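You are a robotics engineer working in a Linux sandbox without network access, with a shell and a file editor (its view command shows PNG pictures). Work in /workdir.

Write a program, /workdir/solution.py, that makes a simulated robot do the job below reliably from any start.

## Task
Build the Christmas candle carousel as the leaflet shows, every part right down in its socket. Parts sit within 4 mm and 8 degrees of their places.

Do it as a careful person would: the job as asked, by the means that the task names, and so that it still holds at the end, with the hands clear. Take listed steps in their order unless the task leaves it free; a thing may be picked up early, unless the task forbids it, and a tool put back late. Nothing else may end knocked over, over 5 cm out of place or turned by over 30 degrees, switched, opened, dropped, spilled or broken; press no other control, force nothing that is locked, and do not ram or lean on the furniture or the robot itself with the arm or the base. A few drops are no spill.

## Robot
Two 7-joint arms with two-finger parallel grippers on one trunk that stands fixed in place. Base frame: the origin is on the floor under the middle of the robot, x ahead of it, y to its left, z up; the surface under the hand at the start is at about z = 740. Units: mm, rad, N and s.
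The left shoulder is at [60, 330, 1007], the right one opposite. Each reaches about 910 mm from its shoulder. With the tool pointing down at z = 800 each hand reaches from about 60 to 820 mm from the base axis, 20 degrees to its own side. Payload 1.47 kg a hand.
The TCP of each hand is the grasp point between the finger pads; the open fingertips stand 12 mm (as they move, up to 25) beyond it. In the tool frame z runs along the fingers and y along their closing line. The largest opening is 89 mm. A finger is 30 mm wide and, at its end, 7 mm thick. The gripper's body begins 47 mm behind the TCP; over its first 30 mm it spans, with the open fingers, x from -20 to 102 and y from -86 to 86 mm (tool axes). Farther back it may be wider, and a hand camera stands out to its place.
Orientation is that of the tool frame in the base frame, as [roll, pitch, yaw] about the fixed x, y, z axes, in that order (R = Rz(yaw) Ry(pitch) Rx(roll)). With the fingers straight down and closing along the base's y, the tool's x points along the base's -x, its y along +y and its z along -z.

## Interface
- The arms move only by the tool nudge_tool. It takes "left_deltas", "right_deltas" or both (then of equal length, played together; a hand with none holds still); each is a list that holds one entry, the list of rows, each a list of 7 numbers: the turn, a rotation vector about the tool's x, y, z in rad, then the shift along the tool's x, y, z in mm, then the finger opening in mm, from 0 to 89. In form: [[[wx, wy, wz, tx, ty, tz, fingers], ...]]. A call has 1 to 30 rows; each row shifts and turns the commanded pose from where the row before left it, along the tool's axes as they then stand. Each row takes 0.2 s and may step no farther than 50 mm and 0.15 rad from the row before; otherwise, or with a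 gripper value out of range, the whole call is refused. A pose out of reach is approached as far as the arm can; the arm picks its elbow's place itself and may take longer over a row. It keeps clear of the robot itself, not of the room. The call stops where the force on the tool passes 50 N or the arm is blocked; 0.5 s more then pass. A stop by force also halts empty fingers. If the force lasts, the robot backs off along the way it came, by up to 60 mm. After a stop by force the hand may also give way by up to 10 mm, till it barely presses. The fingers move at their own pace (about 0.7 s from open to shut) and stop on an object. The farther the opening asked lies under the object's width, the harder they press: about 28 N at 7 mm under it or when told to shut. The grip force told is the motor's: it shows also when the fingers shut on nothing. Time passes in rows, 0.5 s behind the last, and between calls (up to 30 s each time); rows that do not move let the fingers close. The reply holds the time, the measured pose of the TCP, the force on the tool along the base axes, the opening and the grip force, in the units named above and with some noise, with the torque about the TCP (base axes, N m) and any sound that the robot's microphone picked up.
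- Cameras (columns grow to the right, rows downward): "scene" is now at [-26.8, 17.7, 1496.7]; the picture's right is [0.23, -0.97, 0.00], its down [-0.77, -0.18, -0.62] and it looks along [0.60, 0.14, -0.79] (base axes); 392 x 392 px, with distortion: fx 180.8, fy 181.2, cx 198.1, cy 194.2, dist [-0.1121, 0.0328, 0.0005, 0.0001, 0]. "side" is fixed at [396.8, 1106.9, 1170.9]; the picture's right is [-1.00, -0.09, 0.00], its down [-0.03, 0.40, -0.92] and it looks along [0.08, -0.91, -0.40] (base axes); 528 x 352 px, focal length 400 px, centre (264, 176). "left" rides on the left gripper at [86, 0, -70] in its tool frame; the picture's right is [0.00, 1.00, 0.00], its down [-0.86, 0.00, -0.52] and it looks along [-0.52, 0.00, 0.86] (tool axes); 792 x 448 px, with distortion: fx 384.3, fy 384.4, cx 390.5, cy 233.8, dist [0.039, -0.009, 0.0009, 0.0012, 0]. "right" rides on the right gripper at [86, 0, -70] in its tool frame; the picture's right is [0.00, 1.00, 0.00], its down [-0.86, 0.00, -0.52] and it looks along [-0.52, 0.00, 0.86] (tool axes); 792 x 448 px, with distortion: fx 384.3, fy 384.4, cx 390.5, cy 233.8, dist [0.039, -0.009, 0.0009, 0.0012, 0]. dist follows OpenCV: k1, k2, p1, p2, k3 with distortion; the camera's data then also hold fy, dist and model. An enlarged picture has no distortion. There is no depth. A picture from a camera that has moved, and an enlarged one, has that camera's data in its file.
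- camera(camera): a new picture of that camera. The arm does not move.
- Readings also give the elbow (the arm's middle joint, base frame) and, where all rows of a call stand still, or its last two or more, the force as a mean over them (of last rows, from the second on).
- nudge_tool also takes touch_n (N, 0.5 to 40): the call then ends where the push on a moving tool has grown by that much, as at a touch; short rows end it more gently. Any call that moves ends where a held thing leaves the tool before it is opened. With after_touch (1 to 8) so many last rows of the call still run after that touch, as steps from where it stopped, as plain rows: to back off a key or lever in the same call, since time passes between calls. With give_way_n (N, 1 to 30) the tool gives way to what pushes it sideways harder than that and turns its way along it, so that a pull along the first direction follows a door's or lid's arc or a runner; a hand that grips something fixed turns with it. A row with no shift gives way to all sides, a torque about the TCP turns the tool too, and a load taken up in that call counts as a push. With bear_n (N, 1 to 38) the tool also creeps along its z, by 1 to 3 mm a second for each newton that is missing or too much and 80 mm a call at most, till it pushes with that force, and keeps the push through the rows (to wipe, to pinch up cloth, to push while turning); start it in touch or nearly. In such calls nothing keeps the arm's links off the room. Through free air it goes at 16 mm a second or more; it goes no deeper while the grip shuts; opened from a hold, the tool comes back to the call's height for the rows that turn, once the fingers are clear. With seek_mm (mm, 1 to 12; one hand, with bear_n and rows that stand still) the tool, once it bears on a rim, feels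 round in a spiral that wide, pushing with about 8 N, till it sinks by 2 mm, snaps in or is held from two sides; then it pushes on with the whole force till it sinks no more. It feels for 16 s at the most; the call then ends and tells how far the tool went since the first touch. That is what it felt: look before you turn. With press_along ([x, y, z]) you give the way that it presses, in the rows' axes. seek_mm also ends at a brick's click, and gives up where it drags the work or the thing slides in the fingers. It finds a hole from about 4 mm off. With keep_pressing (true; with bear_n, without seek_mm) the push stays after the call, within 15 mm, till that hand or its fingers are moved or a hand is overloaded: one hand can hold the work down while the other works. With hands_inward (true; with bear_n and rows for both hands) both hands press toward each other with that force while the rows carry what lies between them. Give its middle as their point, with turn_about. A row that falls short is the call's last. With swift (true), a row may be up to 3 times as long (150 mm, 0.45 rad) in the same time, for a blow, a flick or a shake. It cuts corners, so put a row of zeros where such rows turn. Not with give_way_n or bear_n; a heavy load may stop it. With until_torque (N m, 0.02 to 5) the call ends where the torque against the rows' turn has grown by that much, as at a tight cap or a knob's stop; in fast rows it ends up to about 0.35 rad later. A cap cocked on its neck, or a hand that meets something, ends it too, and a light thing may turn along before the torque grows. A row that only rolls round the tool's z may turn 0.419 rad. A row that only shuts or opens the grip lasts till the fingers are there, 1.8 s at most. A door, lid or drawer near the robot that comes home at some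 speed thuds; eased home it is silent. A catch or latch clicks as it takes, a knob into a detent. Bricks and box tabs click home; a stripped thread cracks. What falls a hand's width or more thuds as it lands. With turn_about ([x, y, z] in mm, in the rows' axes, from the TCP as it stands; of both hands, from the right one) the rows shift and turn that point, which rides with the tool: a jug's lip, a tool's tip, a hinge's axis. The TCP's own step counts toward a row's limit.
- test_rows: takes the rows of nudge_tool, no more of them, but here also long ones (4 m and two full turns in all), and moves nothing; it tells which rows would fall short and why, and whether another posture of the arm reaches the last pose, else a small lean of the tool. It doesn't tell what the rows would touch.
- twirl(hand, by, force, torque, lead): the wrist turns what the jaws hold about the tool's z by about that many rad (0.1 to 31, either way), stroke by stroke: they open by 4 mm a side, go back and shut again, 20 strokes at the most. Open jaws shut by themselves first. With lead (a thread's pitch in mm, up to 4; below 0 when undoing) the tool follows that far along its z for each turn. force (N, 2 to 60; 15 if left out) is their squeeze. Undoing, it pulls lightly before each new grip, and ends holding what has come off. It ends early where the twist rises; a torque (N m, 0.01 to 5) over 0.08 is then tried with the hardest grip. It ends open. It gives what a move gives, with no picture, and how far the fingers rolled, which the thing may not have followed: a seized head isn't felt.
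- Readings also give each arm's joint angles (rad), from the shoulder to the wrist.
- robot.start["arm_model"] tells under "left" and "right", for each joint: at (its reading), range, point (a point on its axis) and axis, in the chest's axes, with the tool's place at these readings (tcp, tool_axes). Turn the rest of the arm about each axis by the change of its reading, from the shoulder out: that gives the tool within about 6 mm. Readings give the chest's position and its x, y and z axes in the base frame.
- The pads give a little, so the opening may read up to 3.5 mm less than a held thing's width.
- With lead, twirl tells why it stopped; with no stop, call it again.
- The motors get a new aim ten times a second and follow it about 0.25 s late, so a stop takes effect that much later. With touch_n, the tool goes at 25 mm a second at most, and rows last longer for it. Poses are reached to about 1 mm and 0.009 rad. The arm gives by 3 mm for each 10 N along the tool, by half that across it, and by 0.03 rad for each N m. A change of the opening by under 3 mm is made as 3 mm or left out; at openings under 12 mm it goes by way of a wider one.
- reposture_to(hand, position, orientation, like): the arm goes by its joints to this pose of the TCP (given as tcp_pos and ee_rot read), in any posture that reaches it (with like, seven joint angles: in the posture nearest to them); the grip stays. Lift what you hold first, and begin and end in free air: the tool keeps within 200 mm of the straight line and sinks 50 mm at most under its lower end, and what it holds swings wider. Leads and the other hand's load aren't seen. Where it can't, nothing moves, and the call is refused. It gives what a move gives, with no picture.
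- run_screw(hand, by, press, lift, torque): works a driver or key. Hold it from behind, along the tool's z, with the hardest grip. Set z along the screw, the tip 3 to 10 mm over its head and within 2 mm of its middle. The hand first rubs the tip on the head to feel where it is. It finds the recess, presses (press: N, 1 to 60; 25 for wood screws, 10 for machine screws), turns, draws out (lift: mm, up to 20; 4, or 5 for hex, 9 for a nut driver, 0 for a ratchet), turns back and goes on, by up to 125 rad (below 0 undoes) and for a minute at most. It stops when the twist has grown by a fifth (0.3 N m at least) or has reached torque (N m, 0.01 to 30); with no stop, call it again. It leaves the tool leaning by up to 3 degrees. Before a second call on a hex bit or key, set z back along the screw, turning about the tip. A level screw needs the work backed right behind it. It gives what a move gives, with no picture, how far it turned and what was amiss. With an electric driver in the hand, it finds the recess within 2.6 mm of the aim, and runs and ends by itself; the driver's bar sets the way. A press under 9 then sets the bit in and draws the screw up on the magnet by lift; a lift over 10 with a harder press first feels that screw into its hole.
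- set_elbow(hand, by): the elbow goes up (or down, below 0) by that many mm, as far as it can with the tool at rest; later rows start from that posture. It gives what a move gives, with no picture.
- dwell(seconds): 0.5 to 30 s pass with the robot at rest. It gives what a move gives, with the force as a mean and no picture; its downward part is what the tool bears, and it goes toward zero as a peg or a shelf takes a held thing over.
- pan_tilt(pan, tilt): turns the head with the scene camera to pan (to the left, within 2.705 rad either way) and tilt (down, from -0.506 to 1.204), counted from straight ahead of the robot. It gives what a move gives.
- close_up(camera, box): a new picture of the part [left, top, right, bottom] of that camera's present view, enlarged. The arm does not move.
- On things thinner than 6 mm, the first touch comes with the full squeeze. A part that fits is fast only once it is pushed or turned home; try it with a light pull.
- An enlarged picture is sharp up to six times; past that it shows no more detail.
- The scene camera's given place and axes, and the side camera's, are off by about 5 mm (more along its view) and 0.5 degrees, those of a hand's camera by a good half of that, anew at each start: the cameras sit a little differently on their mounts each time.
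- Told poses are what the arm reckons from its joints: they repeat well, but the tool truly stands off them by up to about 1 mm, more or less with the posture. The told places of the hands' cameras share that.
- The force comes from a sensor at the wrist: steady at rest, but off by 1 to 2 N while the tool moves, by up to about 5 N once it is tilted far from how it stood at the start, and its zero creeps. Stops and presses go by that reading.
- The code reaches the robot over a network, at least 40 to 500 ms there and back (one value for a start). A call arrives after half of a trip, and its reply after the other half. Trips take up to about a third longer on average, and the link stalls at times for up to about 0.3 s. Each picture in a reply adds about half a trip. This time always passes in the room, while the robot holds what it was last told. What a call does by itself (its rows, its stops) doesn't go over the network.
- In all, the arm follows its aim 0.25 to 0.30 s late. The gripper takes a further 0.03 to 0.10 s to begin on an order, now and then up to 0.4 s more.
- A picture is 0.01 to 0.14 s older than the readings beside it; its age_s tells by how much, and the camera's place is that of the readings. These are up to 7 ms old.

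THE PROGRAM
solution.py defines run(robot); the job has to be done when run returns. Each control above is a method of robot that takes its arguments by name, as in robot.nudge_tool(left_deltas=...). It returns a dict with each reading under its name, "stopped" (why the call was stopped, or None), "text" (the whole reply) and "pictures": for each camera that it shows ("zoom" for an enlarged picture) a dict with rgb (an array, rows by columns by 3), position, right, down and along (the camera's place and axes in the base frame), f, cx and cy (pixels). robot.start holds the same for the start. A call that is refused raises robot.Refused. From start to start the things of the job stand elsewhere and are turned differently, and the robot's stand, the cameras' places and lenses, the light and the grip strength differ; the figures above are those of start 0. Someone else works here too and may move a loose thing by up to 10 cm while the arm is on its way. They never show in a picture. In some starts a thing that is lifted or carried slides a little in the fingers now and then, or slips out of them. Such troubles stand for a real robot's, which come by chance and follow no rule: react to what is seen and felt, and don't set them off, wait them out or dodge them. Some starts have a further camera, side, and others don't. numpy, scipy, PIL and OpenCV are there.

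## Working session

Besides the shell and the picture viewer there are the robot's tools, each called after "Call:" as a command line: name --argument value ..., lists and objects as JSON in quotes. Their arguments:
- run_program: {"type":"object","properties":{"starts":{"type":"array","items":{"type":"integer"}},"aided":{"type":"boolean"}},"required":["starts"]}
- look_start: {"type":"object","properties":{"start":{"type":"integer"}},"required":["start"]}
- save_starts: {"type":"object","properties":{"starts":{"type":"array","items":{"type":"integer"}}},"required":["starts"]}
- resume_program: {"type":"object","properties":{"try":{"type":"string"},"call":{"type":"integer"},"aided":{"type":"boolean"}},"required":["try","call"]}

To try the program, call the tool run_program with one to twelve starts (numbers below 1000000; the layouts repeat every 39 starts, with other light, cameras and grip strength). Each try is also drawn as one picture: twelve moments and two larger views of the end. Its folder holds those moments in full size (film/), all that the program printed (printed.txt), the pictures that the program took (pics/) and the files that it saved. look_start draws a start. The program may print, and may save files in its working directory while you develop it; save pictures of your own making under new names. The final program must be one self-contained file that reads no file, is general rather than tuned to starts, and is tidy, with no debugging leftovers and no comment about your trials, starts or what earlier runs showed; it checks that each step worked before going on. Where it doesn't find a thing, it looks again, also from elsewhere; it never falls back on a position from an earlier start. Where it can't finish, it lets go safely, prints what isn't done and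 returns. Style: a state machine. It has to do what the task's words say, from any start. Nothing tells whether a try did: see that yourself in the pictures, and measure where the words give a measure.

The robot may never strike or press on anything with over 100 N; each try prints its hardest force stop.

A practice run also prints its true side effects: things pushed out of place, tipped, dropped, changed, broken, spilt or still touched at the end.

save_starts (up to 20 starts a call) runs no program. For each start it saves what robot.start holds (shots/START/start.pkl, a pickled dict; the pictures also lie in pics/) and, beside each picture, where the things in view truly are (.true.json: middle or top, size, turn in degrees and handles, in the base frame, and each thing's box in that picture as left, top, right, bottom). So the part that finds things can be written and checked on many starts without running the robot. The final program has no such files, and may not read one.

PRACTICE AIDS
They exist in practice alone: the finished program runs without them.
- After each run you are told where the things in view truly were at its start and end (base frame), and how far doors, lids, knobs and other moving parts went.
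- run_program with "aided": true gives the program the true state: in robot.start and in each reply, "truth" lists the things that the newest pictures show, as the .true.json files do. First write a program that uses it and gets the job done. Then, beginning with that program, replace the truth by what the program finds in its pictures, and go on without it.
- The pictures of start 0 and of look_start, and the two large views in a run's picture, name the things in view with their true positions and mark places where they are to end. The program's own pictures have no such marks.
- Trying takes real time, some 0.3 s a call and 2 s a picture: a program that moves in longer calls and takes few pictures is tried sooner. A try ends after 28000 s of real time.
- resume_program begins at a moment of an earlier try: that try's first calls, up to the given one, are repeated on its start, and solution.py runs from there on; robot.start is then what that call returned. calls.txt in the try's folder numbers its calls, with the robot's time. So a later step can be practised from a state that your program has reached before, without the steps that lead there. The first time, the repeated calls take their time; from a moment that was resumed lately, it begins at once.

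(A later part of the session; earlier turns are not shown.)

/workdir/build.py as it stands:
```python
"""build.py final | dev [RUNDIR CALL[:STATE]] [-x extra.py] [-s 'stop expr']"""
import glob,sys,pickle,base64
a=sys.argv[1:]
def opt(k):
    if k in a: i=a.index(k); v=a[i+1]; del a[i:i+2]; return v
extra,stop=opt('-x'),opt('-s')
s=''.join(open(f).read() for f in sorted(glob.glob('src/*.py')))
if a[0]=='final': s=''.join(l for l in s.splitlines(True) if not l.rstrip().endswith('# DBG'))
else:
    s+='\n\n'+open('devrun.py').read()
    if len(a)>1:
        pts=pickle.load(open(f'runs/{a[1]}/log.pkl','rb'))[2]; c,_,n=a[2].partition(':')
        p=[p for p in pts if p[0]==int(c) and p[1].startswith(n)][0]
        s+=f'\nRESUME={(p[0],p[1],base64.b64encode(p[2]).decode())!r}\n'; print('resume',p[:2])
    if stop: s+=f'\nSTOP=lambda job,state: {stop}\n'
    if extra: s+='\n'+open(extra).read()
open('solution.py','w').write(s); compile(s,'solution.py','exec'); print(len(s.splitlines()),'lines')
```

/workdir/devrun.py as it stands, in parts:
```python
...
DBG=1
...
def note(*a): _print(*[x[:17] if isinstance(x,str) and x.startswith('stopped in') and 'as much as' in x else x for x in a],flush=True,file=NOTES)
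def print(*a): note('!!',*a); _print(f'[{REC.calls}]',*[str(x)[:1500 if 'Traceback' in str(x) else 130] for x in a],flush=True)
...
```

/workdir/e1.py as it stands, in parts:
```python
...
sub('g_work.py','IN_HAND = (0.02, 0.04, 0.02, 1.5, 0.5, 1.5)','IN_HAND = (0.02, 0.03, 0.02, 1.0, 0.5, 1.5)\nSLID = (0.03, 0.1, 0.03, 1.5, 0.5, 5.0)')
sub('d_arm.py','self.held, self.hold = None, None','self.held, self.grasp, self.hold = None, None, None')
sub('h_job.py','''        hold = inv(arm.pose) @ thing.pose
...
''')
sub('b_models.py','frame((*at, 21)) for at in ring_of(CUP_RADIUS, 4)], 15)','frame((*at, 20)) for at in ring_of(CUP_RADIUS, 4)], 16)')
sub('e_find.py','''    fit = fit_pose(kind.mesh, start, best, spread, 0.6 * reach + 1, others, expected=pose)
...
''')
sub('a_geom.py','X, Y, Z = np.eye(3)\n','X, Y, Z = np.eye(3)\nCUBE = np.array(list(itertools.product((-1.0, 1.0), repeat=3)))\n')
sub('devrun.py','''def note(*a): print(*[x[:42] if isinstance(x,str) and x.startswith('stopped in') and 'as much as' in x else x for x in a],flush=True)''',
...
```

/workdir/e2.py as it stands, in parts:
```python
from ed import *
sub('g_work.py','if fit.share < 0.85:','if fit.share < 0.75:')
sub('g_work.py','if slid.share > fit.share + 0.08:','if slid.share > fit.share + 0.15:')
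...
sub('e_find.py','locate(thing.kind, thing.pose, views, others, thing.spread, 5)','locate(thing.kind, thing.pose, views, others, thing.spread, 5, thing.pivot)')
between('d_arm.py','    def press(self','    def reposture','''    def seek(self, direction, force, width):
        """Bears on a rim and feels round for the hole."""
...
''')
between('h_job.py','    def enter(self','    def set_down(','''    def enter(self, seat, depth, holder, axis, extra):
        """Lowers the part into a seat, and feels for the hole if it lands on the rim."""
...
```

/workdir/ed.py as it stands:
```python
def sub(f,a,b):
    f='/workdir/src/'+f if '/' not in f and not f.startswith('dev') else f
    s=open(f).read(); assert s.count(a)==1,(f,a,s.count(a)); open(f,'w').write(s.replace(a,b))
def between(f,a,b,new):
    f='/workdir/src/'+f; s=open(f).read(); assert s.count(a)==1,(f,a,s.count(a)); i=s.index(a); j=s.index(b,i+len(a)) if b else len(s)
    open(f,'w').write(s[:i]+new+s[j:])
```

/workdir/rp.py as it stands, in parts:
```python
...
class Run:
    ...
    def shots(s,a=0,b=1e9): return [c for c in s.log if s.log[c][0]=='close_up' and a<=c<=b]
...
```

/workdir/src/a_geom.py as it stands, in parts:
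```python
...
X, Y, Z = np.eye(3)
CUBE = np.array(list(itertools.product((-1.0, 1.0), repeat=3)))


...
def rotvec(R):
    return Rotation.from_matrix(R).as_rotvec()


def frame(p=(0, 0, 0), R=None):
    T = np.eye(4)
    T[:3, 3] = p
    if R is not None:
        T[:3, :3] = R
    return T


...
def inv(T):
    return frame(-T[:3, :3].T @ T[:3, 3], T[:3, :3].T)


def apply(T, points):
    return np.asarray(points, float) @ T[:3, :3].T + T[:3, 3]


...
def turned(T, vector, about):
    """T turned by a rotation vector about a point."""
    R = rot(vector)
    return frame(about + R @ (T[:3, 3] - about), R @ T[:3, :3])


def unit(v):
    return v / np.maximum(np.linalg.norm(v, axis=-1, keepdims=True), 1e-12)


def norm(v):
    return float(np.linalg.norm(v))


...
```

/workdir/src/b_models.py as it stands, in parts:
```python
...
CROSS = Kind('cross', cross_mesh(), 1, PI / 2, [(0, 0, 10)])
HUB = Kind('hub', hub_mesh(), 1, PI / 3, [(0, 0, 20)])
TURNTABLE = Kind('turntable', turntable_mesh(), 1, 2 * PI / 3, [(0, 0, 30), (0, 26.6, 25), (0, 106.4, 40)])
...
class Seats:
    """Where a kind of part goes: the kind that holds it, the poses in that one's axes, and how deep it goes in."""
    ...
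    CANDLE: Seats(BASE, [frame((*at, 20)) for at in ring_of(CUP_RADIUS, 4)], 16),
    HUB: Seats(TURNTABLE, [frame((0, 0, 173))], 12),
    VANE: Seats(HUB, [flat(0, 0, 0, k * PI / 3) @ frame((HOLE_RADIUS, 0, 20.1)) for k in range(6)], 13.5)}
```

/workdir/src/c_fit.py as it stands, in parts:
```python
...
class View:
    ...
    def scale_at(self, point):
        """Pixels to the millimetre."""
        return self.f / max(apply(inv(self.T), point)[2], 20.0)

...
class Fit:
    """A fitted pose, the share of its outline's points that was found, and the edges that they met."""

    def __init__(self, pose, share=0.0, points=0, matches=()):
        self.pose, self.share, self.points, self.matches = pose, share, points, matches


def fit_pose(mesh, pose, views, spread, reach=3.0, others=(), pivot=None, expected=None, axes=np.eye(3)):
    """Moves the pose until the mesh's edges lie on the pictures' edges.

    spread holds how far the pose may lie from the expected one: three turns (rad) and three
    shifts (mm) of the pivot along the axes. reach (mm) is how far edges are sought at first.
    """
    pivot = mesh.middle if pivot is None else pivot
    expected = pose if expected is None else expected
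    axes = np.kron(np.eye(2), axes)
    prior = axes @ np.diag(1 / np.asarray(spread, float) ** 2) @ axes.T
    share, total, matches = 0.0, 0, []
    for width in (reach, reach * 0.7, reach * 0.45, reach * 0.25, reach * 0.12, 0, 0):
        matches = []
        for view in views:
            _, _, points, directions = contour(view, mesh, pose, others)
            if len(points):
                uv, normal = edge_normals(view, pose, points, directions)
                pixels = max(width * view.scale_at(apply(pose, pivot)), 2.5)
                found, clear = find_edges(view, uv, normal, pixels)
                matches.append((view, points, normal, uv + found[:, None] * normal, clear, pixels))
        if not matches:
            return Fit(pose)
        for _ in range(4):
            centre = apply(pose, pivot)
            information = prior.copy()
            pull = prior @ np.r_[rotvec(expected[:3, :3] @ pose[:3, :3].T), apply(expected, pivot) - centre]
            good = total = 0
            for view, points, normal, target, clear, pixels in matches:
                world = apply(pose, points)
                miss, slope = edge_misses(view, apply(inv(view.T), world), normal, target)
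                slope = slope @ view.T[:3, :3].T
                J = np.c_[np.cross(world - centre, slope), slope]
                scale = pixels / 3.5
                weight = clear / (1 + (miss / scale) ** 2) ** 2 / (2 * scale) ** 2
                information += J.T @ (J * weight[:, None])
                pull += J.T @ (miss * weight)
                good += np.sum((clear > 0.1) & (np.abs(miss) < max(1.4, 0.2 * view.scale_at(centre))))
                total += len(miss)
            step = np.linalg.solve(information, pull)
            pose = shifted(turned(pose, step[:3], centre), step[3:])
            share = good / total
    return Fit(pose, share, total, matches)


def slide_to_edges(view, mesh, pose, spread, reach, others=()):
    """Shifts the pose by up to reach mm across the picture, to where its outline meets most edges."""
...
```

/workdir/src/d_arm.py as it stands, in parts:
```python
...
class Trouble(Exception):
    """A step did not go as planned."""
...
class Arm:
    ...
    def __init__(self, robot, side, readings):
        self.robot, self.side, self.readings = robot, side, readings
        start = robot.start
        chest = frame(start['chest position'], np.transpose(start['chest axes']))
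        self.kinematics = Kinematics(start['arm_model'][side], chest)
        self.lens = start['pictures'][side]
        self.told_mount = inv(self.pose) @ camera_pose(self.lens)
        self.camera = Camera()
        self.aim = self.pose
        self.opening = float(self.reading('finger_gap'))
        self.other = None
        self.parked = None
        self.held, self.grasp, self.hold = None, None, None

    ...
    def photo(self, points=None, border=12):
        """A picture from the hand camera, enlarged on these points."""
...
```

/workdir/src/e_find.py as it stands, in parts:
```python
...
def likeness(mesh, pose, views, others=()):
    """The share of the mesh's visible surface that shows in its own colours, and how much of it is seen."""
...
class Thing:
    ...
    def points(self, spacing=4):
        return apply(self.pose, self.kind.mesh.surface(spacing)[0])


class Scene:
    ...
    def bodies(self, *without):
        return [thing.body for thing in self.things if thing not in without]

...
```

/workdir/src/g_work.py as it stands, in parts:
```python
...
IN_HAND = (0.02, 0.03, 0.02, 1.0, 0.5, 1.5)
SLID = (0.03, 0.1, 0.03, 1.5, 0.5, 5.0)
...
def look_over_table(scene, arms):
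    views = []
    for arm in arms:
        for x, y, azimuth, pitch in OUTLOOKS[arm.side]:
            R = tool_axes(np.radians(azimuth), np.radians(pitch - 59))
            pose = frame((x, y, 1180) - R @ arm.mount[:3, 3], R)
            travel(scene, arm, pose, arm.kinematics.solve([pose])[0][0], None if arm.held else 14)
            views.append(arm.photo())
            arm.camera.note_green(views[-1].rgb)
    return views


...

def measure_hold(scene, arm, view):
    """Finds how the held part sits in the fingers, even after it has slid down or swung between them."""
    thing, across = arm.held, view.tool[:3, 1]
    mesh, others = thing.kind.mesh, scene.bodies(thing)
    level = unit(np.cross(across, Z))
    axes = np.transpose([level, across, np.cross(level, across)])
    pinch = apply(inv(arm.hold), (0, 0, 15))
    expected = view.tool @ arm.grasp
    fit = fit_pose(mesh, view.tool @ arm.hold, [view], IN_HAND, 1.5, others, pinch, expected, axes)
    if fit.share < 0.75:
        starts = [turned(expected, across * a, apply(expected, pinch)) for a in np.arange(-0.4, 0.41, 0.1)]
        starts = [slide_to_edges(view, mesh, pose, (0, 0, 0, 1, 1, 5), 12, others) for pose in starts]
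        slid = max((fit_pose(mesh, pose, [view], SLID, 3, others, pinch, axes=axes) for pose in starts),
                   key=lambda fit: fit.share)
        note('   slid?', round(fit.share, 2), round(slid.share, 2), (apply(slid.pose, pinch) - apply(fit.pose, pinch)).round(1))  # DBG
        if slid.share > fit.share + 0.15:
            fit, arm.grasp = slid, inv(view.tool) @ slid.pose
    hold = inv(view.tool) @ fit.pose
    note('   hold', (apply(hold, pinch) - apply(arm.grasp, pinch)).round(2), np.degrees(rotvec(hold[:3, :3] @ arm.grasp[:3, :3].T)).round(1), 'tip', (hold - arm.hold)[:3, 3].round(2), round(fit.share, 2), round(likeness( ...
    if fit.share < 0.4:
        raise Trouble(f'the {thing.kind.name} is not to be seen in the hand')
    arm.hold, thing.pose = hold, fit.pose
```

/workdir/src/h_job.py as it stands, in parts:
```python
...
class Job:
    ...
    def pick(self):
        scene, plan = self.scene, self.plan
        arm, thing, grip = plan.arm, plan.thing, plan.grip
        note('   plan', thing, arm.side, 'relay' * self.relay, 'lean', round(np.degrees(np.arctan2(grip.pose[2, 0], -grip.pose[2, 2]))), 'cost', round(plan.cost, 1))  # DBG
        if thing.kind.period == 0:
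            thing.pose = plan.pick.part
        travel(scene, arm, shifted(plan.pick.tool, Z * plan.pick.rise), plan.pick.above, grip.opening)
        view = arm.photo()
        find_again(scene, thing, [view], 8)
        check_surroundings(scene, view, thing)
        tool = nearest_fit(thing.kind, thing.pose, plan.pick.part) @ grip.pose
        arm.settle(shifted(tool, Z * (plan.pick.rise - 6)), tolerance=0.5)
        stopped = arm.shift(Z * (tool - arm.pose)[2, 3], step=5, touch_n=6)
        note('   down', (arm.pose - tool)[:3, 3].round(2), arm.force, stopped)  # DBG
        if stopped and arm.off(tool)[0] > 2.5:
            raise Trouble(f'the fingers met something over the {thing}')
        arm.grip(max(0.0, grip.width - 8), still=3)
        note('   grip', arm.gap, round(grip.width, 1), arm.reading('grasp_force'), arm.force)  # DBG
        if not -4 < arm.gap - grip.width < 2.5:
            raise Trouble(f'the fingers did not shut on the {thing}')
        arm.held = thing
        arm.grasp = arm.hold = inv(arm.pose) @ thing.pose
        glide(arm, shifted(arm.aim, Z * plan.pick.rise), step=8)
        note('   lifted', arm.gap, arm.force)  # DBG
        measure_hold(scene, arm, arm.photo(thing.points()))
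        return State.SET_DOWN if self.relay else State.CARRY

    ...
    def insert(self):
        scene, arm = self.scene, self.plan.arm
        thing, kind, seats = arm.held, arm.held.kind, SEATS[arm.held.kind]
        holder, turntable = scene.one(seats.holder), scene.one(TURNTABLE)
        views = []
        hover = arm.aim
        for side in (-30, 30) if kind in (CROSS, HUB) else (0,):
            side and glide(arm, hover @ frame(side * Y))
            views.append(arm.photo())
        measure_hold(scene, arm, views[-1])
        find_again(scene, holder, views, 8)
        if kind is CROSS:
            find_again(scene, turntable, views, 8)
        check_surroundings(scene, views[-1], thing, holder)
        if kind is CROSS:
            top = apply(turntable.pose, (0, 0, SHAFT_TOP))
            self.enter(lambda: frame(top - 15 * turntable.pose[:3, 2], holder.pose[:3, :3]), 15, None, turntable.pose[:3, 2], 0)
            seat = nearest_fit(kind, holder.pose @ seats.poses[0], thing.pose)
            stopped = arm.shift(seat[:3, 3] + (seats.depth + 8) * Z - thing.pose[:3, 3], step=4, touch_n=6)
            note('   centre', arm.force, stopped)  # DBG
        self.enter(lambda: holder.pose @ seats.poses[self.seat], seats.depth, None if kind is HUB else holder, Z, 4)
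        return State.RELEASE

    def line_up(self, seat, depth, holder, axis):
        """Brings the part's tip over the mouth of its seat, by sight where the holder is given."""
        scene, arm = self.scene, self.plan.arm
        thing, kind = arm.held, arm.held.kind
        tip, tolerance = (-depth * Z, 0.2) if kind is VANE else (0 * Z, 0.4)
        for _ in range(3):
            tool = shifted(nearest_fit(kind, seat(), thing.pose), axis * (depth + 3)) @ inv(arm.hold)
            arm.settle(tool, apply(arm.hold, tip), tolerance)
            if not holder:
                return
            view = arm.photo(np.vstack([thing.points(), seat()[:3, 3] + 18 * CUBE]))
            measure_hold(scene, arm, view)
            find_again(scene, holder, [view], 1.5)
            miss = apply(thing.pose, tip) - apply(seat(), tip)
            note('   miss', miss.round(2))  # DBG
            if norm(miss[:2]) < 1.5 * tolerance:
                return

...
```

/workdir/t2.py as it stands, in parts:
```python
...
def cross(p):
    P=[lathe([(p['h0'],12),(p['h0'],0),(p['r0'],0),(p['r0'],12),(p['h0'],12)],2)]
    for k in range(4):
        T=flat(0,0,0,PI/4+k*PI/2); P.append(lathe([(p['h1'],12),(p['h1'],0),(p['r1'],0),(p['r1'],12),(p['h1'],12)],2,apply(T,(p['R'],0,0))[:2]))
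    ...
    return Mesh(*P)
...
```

```bash
cd /workdir && cat runs/020_start31/notes.txt | cut -c1-200; python rp.py 017_start31,018_start31,020_start31 2 1 $(python -c "
from rp import *
print(*Run('020_start31').shots()[-6:])")
```

```text
[329] RELEASE t=642 real=0
   found base at [469, -49, 761] [ 0.36 -0.15  0.04] [ 0.  -0.   0.1] z 740.23 0.94 0.95 548
   found candle at [388, -24, 799] [-0.16 -0.25 -0.57] [-0.2  0.8 -0.2] z 759.59 0.95 1.0 147
   seated candle 1 [ 0.08  0.28 -0.57] [ 0.4 -0.7  0. ]
[332] CHOOSE t=645 real=6
[332] PICK t=645 real=8
   plan candle at [507, 258, 782] left  lean -10 cost 1.1
   travel right 24 [-0.51 -0.05  0.31 -0.01  0.19  0.03 -0.24] [1.4 0. ]
   travel left 8 [-0.08 -0.    0.09  0.01 -0.03 -0.01  0.03] [0.53 0.01]
   found candle at [507, 258, 782] [-2.39  0.34 -0.21] [ 0.2  0.7 -1.7] z 743.78 0.92 0.99 125
   settle 2 [-0.16  0.5  -0.33] 0.0055
   down [ 0.36 -0.7   0.13] [0.1 0.3 0.3] None
   grip 14.0 13.9 20.3 [0.1 0.5 0.6]
   lifted 14.0 [-0.1  0.5 -0.1]
   hold [-0.    0.61  0.04] [ 0.4  1.1 -0.1] tip [ 1.05  0.24 -0.16] 0.9 0.99 337
[344] CARRY t=671 real=28
   travel left 21 [-0.32  0.04  0.46 -0.01 -0.29  0.05  0.17] [1.22 0.01]
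[346] INSERT t=678 real=35
   hold [-0.14  0.85 -0.27] [-0.1  0.9 -0.1] tip [-0.36  0.65 -0.26] 0.89 0.99 170
   found base at [469, -49, 761] [-1.04  3.1  -0.64] [0.1 0.  0. ] z 739.59 0.89 0.91 499
   around tree at [468, -18, 820] 0.48 0.07
   settle 3 [ 0.25  0.2  -0.56] 0.0047
   hold [-0.3  0.9 -0.6] [-0.2  1.  -0.2] tip [-0.01  0.21 -0.36] 0.89 0.99 244
   found base at [468, -46, 761] [-0.22  0.08  0.23] [-0.  0. -0.] z 739.82 0.93 0.97 509
   miss [-0.2  -0.31 19.64]
   in 0 [ 0.2  -0.04 -0.15] [0.2 0.3 0.6] stopped in row 16
[352] RELEASE t=688 real=49
   found base at [468, -46, 761] [-0.01 -0.27 -0.15] [ 0.1  0.  -0. ] z 739.66 0.88 0.96 500
   found candle at [443, -128, 798] [-0.01  0.08 -0.88] [-0.4  0.4  0.1] z 758.39 0.9 0.99 129
   seated candle 2 [-0.06 -0.03 -0.88] [-0.3 -0.5 -0. ]
[355] CHOOSE t=690 real=55
[355] PICK t=690 real=56
   plan hub at [297, -520, 751] right  lean 0 cost 1.1
   travel left 18 [ 0.14 -0.01 -0.09  0.01 -0.05 -0.    0.07] [0.41 0.01]
   travel right 10 [-0.41 -0.02  0.45 -0.01  0.22  0.02 -0.16] [1.01 0.  ]
   found hub at [297, -520, 751] [ 0.2  -0.62 -0.73] [ 0.2 -0.1  0.6] z 740.17 0.99 0.99 333
   settle 1 [0.01 0.42 0.19] 0.0055
   down [-0.31 -0.22 -0.29] [ 0.6 -0.3  0.5] None
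   grip 55.6 56.1 24.4 [ 0.5 -0.3  0.5]
   lifted 55.6 [ 0.6 -0.1 -0.1]
   hold [0.17 0.15 0.22] [0.2 0.2 0.2] tip [0.2  0.12 0.22] 0.98 0.98 917
[365] CARRY t=712 real=73
   travel right 18 [-1.03  0.06  1.07 -0.01 -0.11  0.01  0.08] [1.69 0.01]
[367] INSERT t=718 real=81
   hold [-1.27  0.55 -0.01] [0.2 0.2 0.1] tip [-1.42  0.39 -0.24] 0.99 0.98 414
   found turntable at [469, -50, 853] [-1.17 -1.67 -0.04] [-2.6 -0.1  0.3] z 760.96 0.79 0.88 756
   around post at [407, -79, 828] 0.47 0.05
   settle 2 [-0.06  0.29 -0.24] 0.0048
   in 0 [ 1.06  0.11 -2.96] [ 0.7 -0.3  0.4] stopped in row 13
[374] RELEASE t=736 real=114
   found turntable at [468, -47, 853] [-0.54 -0.51  0.24] [-0.4  3.4  1.8] z 761.2 0.87 0.85 334
   found hub at [479, -46, 944] [-8.63 -1.15 -2.75] [ 0.6 -3.6 -2. ] z 931.09 0.99 0.97 347
   seated hub None [ 1.54  8.37 -3.3 ] [-3.7  0.5  0. ]
!! RELEASE: the hub at [469, -47, 941] does not sit right
[377] RECOVER t=739 real=124
[377] GIVE_UP t=739 real=124
```

View /workdir/tmp/m.png

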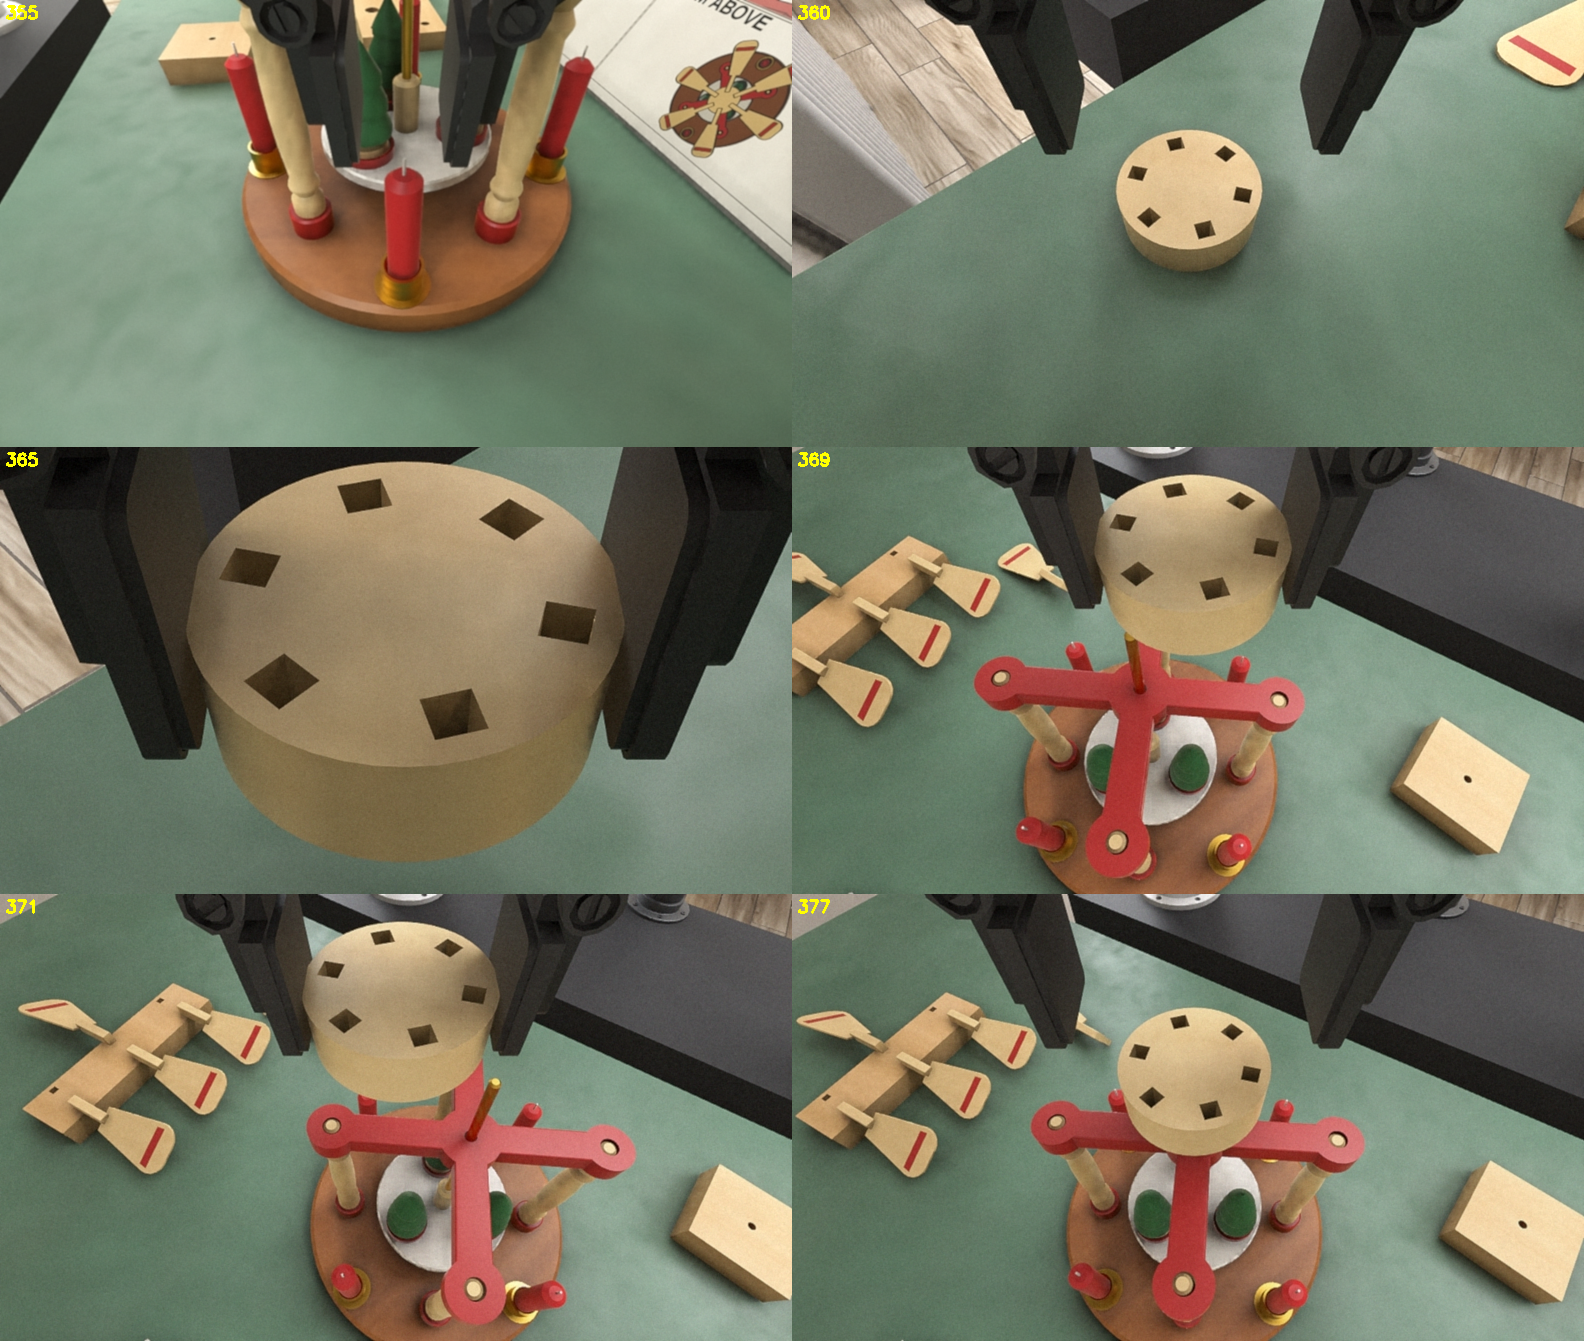

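```bash
cd /workdir && cat > e3.py <<'E'
from ed import *
sub('b_models.py','HUB: Seats(TURNTABLE, [frame((0, 0, 173))], 12)','HUB: Seats(CROSS, [frame((0, 0, 47.3))], 14)')
sub('h_job.py','for side in (-30, 30) if kind in (CROSS, HUB) else (0,):','for side in (-30, 30) if kind is CROSS else (0,):')
sub('h_job.py','seats.depth, None if kind is HUB else holder, Z, 4)','seats.depth, holder, Z, 4)')
E
python e3.py && python build.py dev 020_start31 365:CARRY
```

```text
resume (365, 'CARRY')
1927 lines
```

Call:
resume_program --try "020_start31" --call 365

```text
start 31: the program ran to its end; ended at 781 s after 44 calls; force stops 0; side effects: cc vane0 is still touched; picture: runs/021_start31/film.png
truly, at the start (base frame, mm): carousel base middle [468.0, -47.0, 761.0], turned -17.0 degrees; carousel post middle [558.0, 300.0, 814.0], turned -94.0 degrees; small red candle middle [510.0, 304.0, 783.0], turned -94.0 degrees; carousel post middle [554.0, 254.0, 814.0], turned -94.0 degrees; small red candle middle [506.0, 258.0, 783.0], turned -94.0 degrees; carousel post middle [551.0, 209.0, 814.0], turned -94.0 degrees; small red candle middle [503.0, 212.0, 783.0], turned -94.0 degrees; carousel post middle [547.0, 163.0, 814.0], turned -94.0 degrees; small red candle middle [499.0, 166.0, 783.0], turned -94.0 degrees; carousel turntable middle [286.0, 146.0, 832.0], turned -89.0 degrees; little fir tree middle [322.0, -428.0, 769.0], turned 66.0 degrees; little fir tree middle [255.0, -9.0, 769.0], turned -39.0 degrees; little fir tree middle [281.0, -319.0, 769.0], turned 63.0 degrees; carousel cross middle [318.0, 324.0, 746.0], turned -179.0 degrees; carousel hub middle [296.0, -520.0, 750.0], turned 33.0 degrees; carousel vane middle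 [427.0, -319.0, 762.0], turned 95.0 degrees
truly, at the end (base frame, mm): carousel base middle [468.0, -47.0, 761.0], turned -17.0 degrees; carousel post middle [408.0, -79.0, 829.0], turned -124.0 degrees; small red candle middle [550.0, -71.0, 798.0], turned 175.0 degrees; carousel post middle [435.0, 14.0, 829.0], turned -60.0 degrees; small red candle middle [444.0, -129.0, 798.0], turned 165.0 degrees; carousel post middle [501.0, -108.0, 829.0], turned -108.0 degrees; small red candle middle [387.0, -23.0, 798.0], turned 145.0 degrees; carousel post middle [529.0, -14.0, 829.0], turned 40.0 degrees; small red candle middle [493.0, 34.0, 798.0], turned 58.0 degrees; carousel turntable middle [469.0, -46.0, 852.0], turned -116.0 degrees; little fir tree middle [443.0, -64.0, 820.0], turned -32.0 degrees; little fir tree middle [497.0, -60.0, 819.0], turned -131.0 degrees; little fir tree middle [467.0, -15.0, 819.0], turned 154.0 degrees; carousel cross middle [469.0, -46.0, 890.0], turned 163.0 degrees; carousel hub middle [470.0, -45.0, 941.0], turned 104.0 degrees; carousel vane middle [415.0, -100.0, 967.0], turned -135.0 degrees
[409] INSERT: the hub at [468, -48, 941] is not where it was
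```

```bash
cd /workdir && cat runs/021_start31/notes.txt | cut -c1-200; python rp.py 017_start31,018_start31,020_start31,021_start31 2 1 $(python -c "
from rp import *
print(*Run('021_start31').shots()[-6:])")
```

```text
[365] CARRY t=712 real=0
   travel right 19 [-1.03  0.08  1.09 -0.   -0.15  0.01  0.11] [0.95 0.  ]
[367] INSERT t=718 real=7
   hold [-1.13  0.92 -0.04] [0.1 0.3 0.2] tip [-1.27  0.77 -0.26] 0.97 0.99 406
   found cross at [467, -47, 889] [ 0.24 -0.74  0.94] [-0.2 -0.2 -0. ] z 883.99 0.75 0.97 678
   around tree at [468, -19, 820] 0.61 0.18
   settle 3 [ 0.07  0.01 -0.04] 0.0036
   hold [-1.44  0.99  0.06] [0.2 0.3 0.2] tip [-0.31  0.07  0.11] 0.97 0.99 744
   found cross at [467, -48, 890] [-0.13 -0.2  -0.15] [-0.1  0.7 -0.1] z 883.84 0.59 0.97 458
   miss [-0.72 -0.12 17.09]
   settle 3 [-0.38  0.22 -0.59] 0.0099
   hold [-1.49  0.76  0.13] [0.2 0.3 0.2] tip [-0.05 -0.24  0.07] 0.97 0.99 760
   found cross at [467, -48, 890] [ 0.12  0.22 -0.11] [0.  0.1 0. ] z 883.72 0.61 0.97 457
   miss [ 0.04 -0.24 17.63]
   in 0 [-0.16  0.46 -0.07] [ 0.7 -0.3  0.6] stopped in row 15
[377] RELEASE t=732 real=29
   found cross at [467, -48, 890] [0.07 0.15 0.51] [ 0.  -0.7  0.1] z 884.23 0.83 0.98 556
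   found hub at [467, -47, 942] [-0.06 -0.99 -0.05] [ 0.8 -0.5 -0.1] z 931.48 0.98 0.98 344
   seated hub 0 [-0.95  0.3  -0.06] [-0.7 -0.6 -0. ]
[380] CHOOSE t=735 real=34
[380] PICK t=735 real=36
   plan vane at [427, -319, 763] right  lean 10 cost 3.2
   travel right 26 [-0.78 -0.06  0.79  0.01  0.2  -0.03 -0.15] [0.81 0.01]
   found vane at [427, -319, 763] [ 0.74 -0.77  0.59] [-0.5  0.6 -0.1] z 763.31 0.91 0.95 159
   settle 2 [ 0.    0.35 -0.13] 0.0063
   down [-0.2  -0.35 -0.27] [ 0.6 -0.2  0.4] None
   grip 8.0 7.9 27.7 [ 0.7 -0.5  0.3]
   lifted 8.0 [ 0.8 -0.1  0.1]
   hold [-0.8  -0.69  1.02] [-1.2 -0.2 -1.9] tip [-0.87 -0.48  1.03] 0.9 0.94 194
[389] CARRY t=754 real=51
   travel right 20 [-0.74 -0.06  0.67 -0.    0.19  0.02 -0.15] [1.5 0. ]
[390] INSERT t=759 real=57
   slid? 0.52 0.71 [ 0.6 -1.3  8.7]
   hold [0. 0. 0.] [0. 0. 0.] tip [  6.42   1.54 -11.65] 0.71 0.78 84
   found hub at [467, -49, 941] [0.01 0.03 0.23] [ 0.3  0.  -0.3] z 931.71 0.96 0.97 303
   around post at [500, -107, 828] 0.69 0.04
   around post at [435, 14, 828] 0.63 0.04
   around tree at [468, -19, 820] 0.25 0.12
   around tree at [497, -62, 819] 0.39 0.14
   settle 13 [ 0.03  0.49 -0.15] 0.0031
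   slid? 0.6 0.77 [-0.3  0.3 -3.7]
   hold [0. 0. 0.] [0. 0. 0.] tip [-1.59 -0.15  5.13] 0.77 0.91 81
   found hub at [467, -49, 942] [ 0.75  0.51 -0.54] [-0.6  0.5  0.2] z 931.17 1.0 0.99 346
   miss [-3.66 -3.43 11.19]
   settle 2 [ 0.    0.16 -0.51] 0.0051
   slid? 0.61 0.61 [  0.6   0.3 -15. ]
   hold [0.46 0.06 0.11] [ 1.1 -0.4  0.5] tip [ 0.37 -0.09  0.18] 0.61 0.83 114
   found hub at [468, -48, 941] [ 0.2  -0.22  0.28] [-0.7  0.1 -1.3] z 931.45 0.23 0.88 300
!! INSERT: the hub at [468, -48, 941] is not where it was
[409] RECOVER t=781 real=89
[409] GIVE_UP t=781 real=89
```

View /workdir/tmp/m.png

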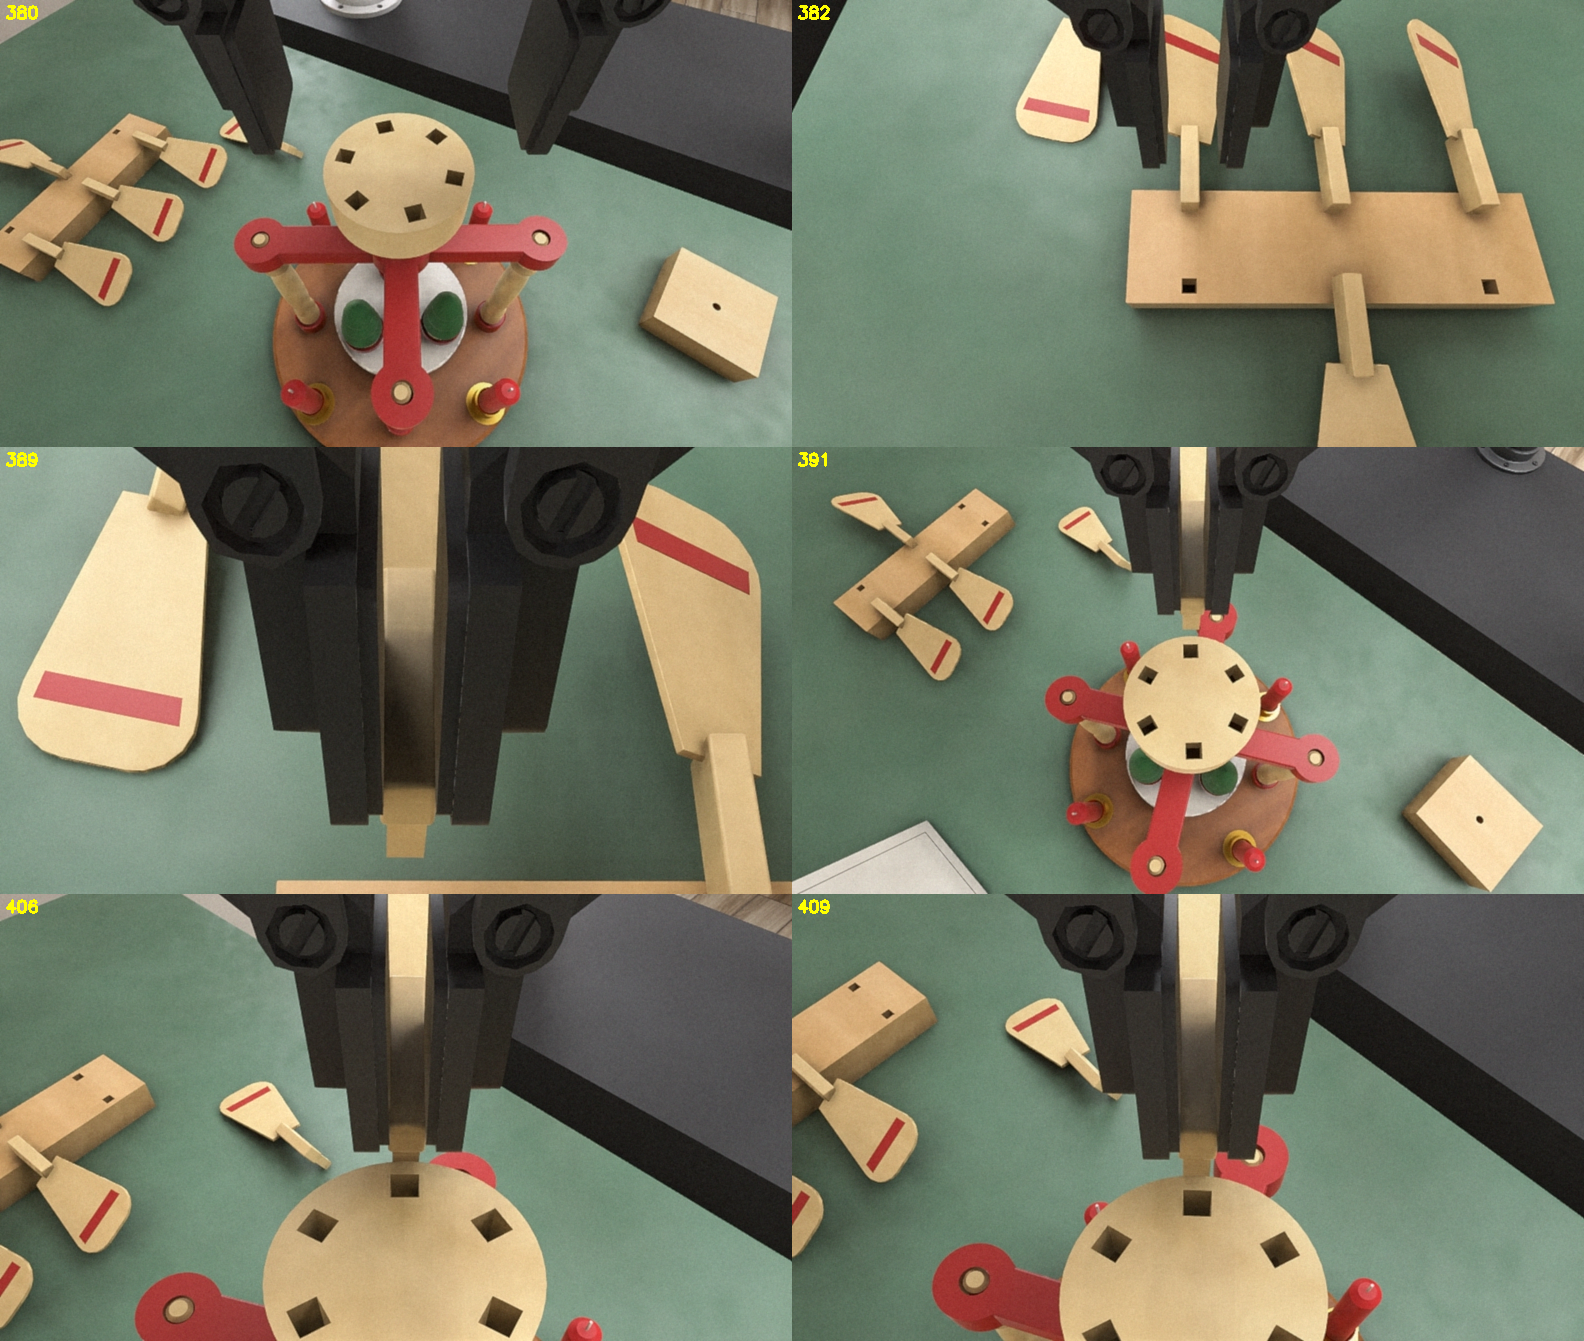

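```bash
cd /workdir && cat > e4.py <<'E'
from ed import *
sub('c_fit.py','''    """A fitted pose, the share of its outline's points that was found, and the edges that they met."""

    def __init__(self, pose, share=0.0, points=0, matches=()):
        self.pose, self.share, self.points, self.matches = pose, share, points, matches
''','''    """A fitted pose and the edges that its outline met.

    share tells how much of the outline was found, crosswise how much of what runs across the picture.
    """

    def __init__(self, pose, share=0.0, crosswise=0.0, points=0, matches=()):
        self.pose, self.share, self.crosswise, self.points, self.matches = pose, share, crosswise, points, matches
''')
sub('c_fit.py','    share, total, matches = 0.0, 0, []\n','')
sub('c_fit.py','            good = total = 0\n','            met = []\n')
sub('c_fit.py','''                good += np.sum((clear > 0.1) & (np.abs(miss) < max(1.4, 0.2 * view.scale_at(centre))))
                total += len(miss)
''','''                met.append((clear > 0.1) & (np.abs(miss) < max(1.4, 0.2 * view.scale_at(centre))))
''')
sub('c_fit.py','''            share = good / total
    return Fit(pose, share, total, matches)''','''    met, across = np.concatenate(met), np.concatenate([match[2][:, 1] ** 2 for match in matches])
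    return Fit(pose, met.mean(), met @ across / (across.sum() + 3), len(met), matches)''')
between('g_work.py','def measure_hold(',None,'''def fit_hold(view, mesh, hold, others):
    """Finds a held part in the picture, even after it has slid down or swung between the fingers."""
    across = view.tool[:3, 1]
    level = unit(np.cross(across, Z))
    axes = np.transpose([level, across, np.cross(level, across)])
    pinch, expected = apply(inv(hold), (0, 0, 15)), view.tool @ hold
    fit = fit_pose(mesh, expected, [view], IN_HAND, 1.5, others, pinch, axes=axes)
    if fit.crosswise > 0.75:
        return fit
    starts = [turned(expected, across * a, apply(expected, pinch)) for a in np.arange(-0.4, 0.41, 0.1)]
    starts = [slide_to_edges(view, mesh, pose, (0, 0, 0, 1, 1, 5), 12, others) for pose in starts]
    fits = [fit_pose(mesh, pose, [view], SLID, 3, others, pinch, axes=axes) for pose in starts]

    def merit(fit):
        return fit.crosswise + fit.share - 0.01 * np.linalg.norm(apply(fit.pose, mesh.V) - apply(expected, mesh.V), axis=1).mean()

    slid = max(fits, key=merit)
    note('   slid?', round(fit.share, 2), round(fit.crosswise, 2), round(slid.share, 2), round(slid.crosswise, 2), (apply(slid.pose, pinch) - apply(fit.pose, pinch)).round(1))  # DBG
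    return slid if merit(slid) > merit(fit) + 0.2 else fit


def measure_hold(scene, arm):
    thing = arm.held
    view = arm.photo(thing.points())
    fit = fit_hold(view, thing.kind.mesh, arm.hold, scene.bodies(thing))
    hold = inv(view.tool) @ fit.pose
    note('   hold', (hold - arm.hold)[:3, 3].round(2), np.degrees(rotvec(hold[:3, :3] @ arm.hold[:3, :3].T)).round(1), round(fit.share, 2), round(fit.crosswise, 2), round(likeness(thing.kind.mesh, fit.pose, [view], scene.bodies(thing))[0], 2), fit.points)  # DBG
    if fit.share < 0.4:
        raise Trouble(f'the {thing.kind.name} is not to be seen in the hand')
    arm.hold, thing.pose = hold, fit.pose
''')
sub('d_arm.py','self.held, self.grasp, self.hold = None, None, None','self.held, self.hold = None, None')
sub('h_job.py','''        arm.held = thing
        arm.grasp = arm.hold = inv(arm.pose) @ thing.pose
''','''        arm.held, arm.hold = thing, inv(arm.pose) @ thing.pose
''')
sub('h_job.py','measure_hold(scene, arm, arm.photo(thing.points()))','measure_hold(scene, arm)')
sub('h_job.py','''        views = []
        hover = arm.aim
''','''        measure_hold(scene, arm)
        views = []
        hover = arm.aim
''')
sub('h_job.py','''        measure_hold(scene, arm, views[-1])
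''','')
sub('h_job.py','''            view = arm.photo(np.vstack([thing.points(), seat()[:3, 3] + 18 * CUBE]))
            measure_hold(scene, arm, view)
''','''            view = arm.photo(holder.points())
''')
sub('a_geom.py','CUBE = np.array(list(itertools.product((-1.0, 1.0), repeat=3)))\n','')
E
python e4.py && grep -n "Fit(" src/*.py && python build.py dev 021_start31 389:CARRY
```

```text
src/c_fit.py:205:            return Fit(pose)
src/c_fit.py:224:    return Fit(pose, met.mean(), met @ across / (across.sum() + 3), len(met), matches)
src/e_find.py:217:        return Fit(pose), 0.0
resume (389, 'CARRY')
1933 lines
```

Call:
resume_program --try "021_start31" --call 389

```text
start 31: the program ran to its end; ended at 844 s after 49 calls; force stops 0; side effects: cc bar was pushed out of place; cc vane2 is still touched; picture: runs/022_start31/film.png
truly, at the start (base frame, mm): carousel base middle [468.0, -47.0, 761.0], turned -17.0 degrees; carousel post middle [558.0, 300.0, 814.0], turned -94.0 degrees; small red candle middle [510.0, 304.0, 783.0], turned -94.0 degrees; carousel post middle [554.0, 254.0, 814.0], turned -94.0 degrees; small red candle middle [506.0, 258.0, 783.0], turned -94.0 degrees; carousel post middle [551.0, 209.0, 814.0], turned -94.0 degrees; small red candle middle [503.0, 212.0, 783.0], turned -94.0 degrees; carousel post middle [547.0, 163.0, 814.0], turned -94.0 degrees; small red candle middle [499.0, 166.0, 783.0], turned -94.0 degrees; carousel turntable middle [286.0, 146.0, 832.0], turned -89.0 degrees; little fir tree middle [322.0, -428.0, 769.0], turned 66.0 degrees; little fir tree middle [255.0, -9.0, 769.0], turned -39.0 degrees; little fir tree middle [281.0, -319.0, 769.0], turned 63.0 degrees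; carousel cross middle [318.0, 324.0, 746.0], turned -179.0 degrees; carousel hub middle [296.0, -520.0, 750.0], turned 33.0 degrees; carousel vane middle [427.0, -319.0, 762.0], turned 95.0 degrees
truly, at the end (base frame, mm): carousel base middle [468.0, -47.0, 761.0], turned -17.0 degrees; carousel post middle [407.0, -79.0, 829.0], turned -124.0 degrees; carousel post middle [435.0, 14.0, 829.0], turned -60.0 degrees; small red candle middle [444.0, -129.0, 798.0], turned 165.0 degrees; carousel post middle [500.0, -108.0, 829.0], turned -108.0 degrees; small red candle middle [387.0, -23.0, 798.0], turned 145.0 degrees; carousel post middle [528.0, -14.0, 829.0], turned 40.0 degrees; small red candle middle [493.0, 34.0, 798.0], turned 58.0 degrees; carousel turntable middle [466.0, -46.0, 852.0], turned -117.0 degrees; little fir tree middle [441.0, -64.0, 819.0], turned -33.0 degrees; little fir tree middle [495.0, -61.0, 820.0], turned -132.0 degrees; little fir tree middle [465.0, -15.0, 819.0], turned 153.0 degrees; carousel cross middle [466.0, -46.0, 890.0], turned 163.0 degrees; carousel hub middle [465.0, -45.0, 941.0], turned 102.0 degrees; carousel vane middle [413.0, -92.0, 948.0], turned -137.0 degrees; carousel vane middle [358.0, -277.0, 746.0], turned -97.0 degrees
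[438] INSERT: the hub at [467, -48, 942] is not where it was
```

```bash
cd /workdir && cat runs/022_start31/notes.txt | cut -c1-200; python rp.py 017_start31,018_start31,020_start31,021_start31,022_start31 3 0.66 $(python -c "
from rp import *
print(*Run('022_start31').shots()[-15:])")
```

```text
[389] CARRY t=754 real=0
   travel right 20 [-0.73 -0.06  0.67  0.    0.19  0.02 -0.14] [0.83 0.  ]
[390] INSERT t=759 real=6
   slid? 0.62 0.53 0.75 0.84 [ 0.2 -1.6 -1.8]
   hold [-2.04  1.27  0.68] [ 0.6 -1.8  1.5] 0.75 0.84 0.83 167
   found hub at [467, -49, 941] [-0.46 -0.3   0.08] [ 0.3  0.  -0.1] z 931.56 0.95 0.97 307
   around post at [500, -107, 828] 0.69 0.04
   around post at [435, 14, 828] 0.66 0.04
   around tree at [468, -19, 820] 0.3 0.12
   around tree at [497, -62, 819] 0.35 0.14
   settle 8 [-0.2  -0.13 -0.14] 0.0082
   found hub at [467, -49, 942] [ 0.36 -0.08 -0.72] [-0.4 -0.   0.1] z 930.84 0.99 0.99 772
   miss [-0.2   0.2  17.26]
   in 0 [-0.39  0.22 -2.61] [ 0.3 -0.3  2.9] None
[402] RELEASE t=775 real=32
   found hub at [467, -49, 941] [0.36 0.64 0.74] [ 2.9 -3.4 -0.5] z 931.57 0.98 0.98 286
   found vane at [416, -97, 947] [-0.14  0.08  0.4 ] [ 1.2 -1.6 -0. ] z 950.14 0.95 0.95 158
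   seated vane 2 [ 0.01 -0.15  0.41] [0.3 2.  0. ]
[405] CHOOSE t=778 real=38
[405] PICK t=778 real=39
   plan vane at [554, -308, 763] right  lean 10 cost 3.4
   travel right 20 [-0.43  0.03  0.45 -0.01 -0.16  0.05  0.11] [0.88 0.  ]
   found vane at [554, -308, 763] [ 1.57 -0.99  0.77] [-0.6  0.5 -0.1] z 763.47 0.89 0.94 160
   settle 1 [0.07 0.42 0.13] 0.0032
   down [ 0.13 -0.02 -0.83] [0.4 0.1 0.5] None
   grip 8.0 7.9 28.5 [0.7 0.1 0.7]
   lifted 8.0 [ 0.4 -0.2  0.2]
   hold [-1.11 -0.92  1.35] [-0.6 -0.7 -1.3] 0.77 0.79 0.94 185
[413] CARRY t=793 real=53
   travel right 15 [-0.65  0.02  0.68 -0.01 -0.06  0.02  0.05] [0.98 0.01]
[414] INSERT t=799 real=59
   slid? 0.89 0.74 0.86 0.86 [ 0.7 -0.  -0.6]
   hold [ 0.58 -0.16  0.28] [-0.5 -0.8 -0.5] 0.89 0.74 0.87 221
   found hub at [467, -49, 942] [ 0.89 -0.21 -0.1 ] [-0.8  0.7  0.2] z 931.47 0.95 0.99 284
   around post at [500, -107, 828] 0.58 0.03
   around tree at [443, -65, 819] 0.48 0.16
   settle 5 [ 0.01  0.21 -0.34] 0.0027
   found hub at [468, -49, 941] [ 0.05  0.05 -0.49] [ 0.3 -0.4 -0.1] z 930.98 0.99 0.99 713
   miss [-0.06 -0.23 17.24]
   in 0 [ 0.23  0.32 -1.35] [ 0.5 -0.2  1.3] stopped in row 15
[423] RELEASE t=812 real=84
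   found hub at [468, -49, 941] [-0.48  0.34  0.64] [-4.2 -1.2 -0.6] z 931.62 0.96 0.99 260
   found vane at [451, 20, 950] [-0.16  0.06  0.09] [-1.5 -0.9  0.2] z 950.87 0.96 0.94 167
   seated vane 0 [0.09 0.14 0.11] [-0.5  1.7  0.3]
[426] CHOOSE t=815 real=90
[426] PICK t=815 real=91
   plan vane at [491, -314, 763] right  lean 10 cost 3.4
   travel right 16 [-0.39  0.01  0.39 -0.   -0.04  0.01  0.02] [1.03 0.01]
   found vane at [491, -314, 763] [ 2.08 -1.02  0.86] [-0.7  0.3 -0.3] z 763.62 0.92 0.93 164
   settle 1 [ 0.39 -0.16  0.34] 0.0041
   down [ 0.11 -0.14  0.46] [ 0.4 -0.3  0.4] None
   grip 8.0 7.9 27.3 [ 0.5 -0.3  0.3]
   lifted 8.0 [ 0.2  0.  -1.1]
   slid? 0.53 0.74 0.89 0.64 [ 2.3 -0.1 -2.3]
   hold [ 1.14  0.37 -1.12] [-0.2  1.1  0.2] 0.53 0.74 0.74 176
[433] CARRY t=830 real=105
   travel right 41 [-0.95  0.16  1.11 -0.01 -0.27  0.03  0.2 ] [1.08 0.01]
[436] INSERT t=842 real=125
   slid? 0.38 0.44 0.65 0.6 [-0.1 -2.3 13.7]
   hold [  2.62  -2.5  -14.31] [-0.1  5.7 -0.2] 0.65 0.6 0.96 175
   found hub at [467, -48, 942] [-1.81  0.9  -0.22] [  1.3  -2.2 -16.7] z 931.4 0.31 0.99 256
!! INSERT: the hub at [467, -48, 942] is not where it was
[438] RECOVER t=842 real=133
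[438] GIVE_UP t=842 real=133
```

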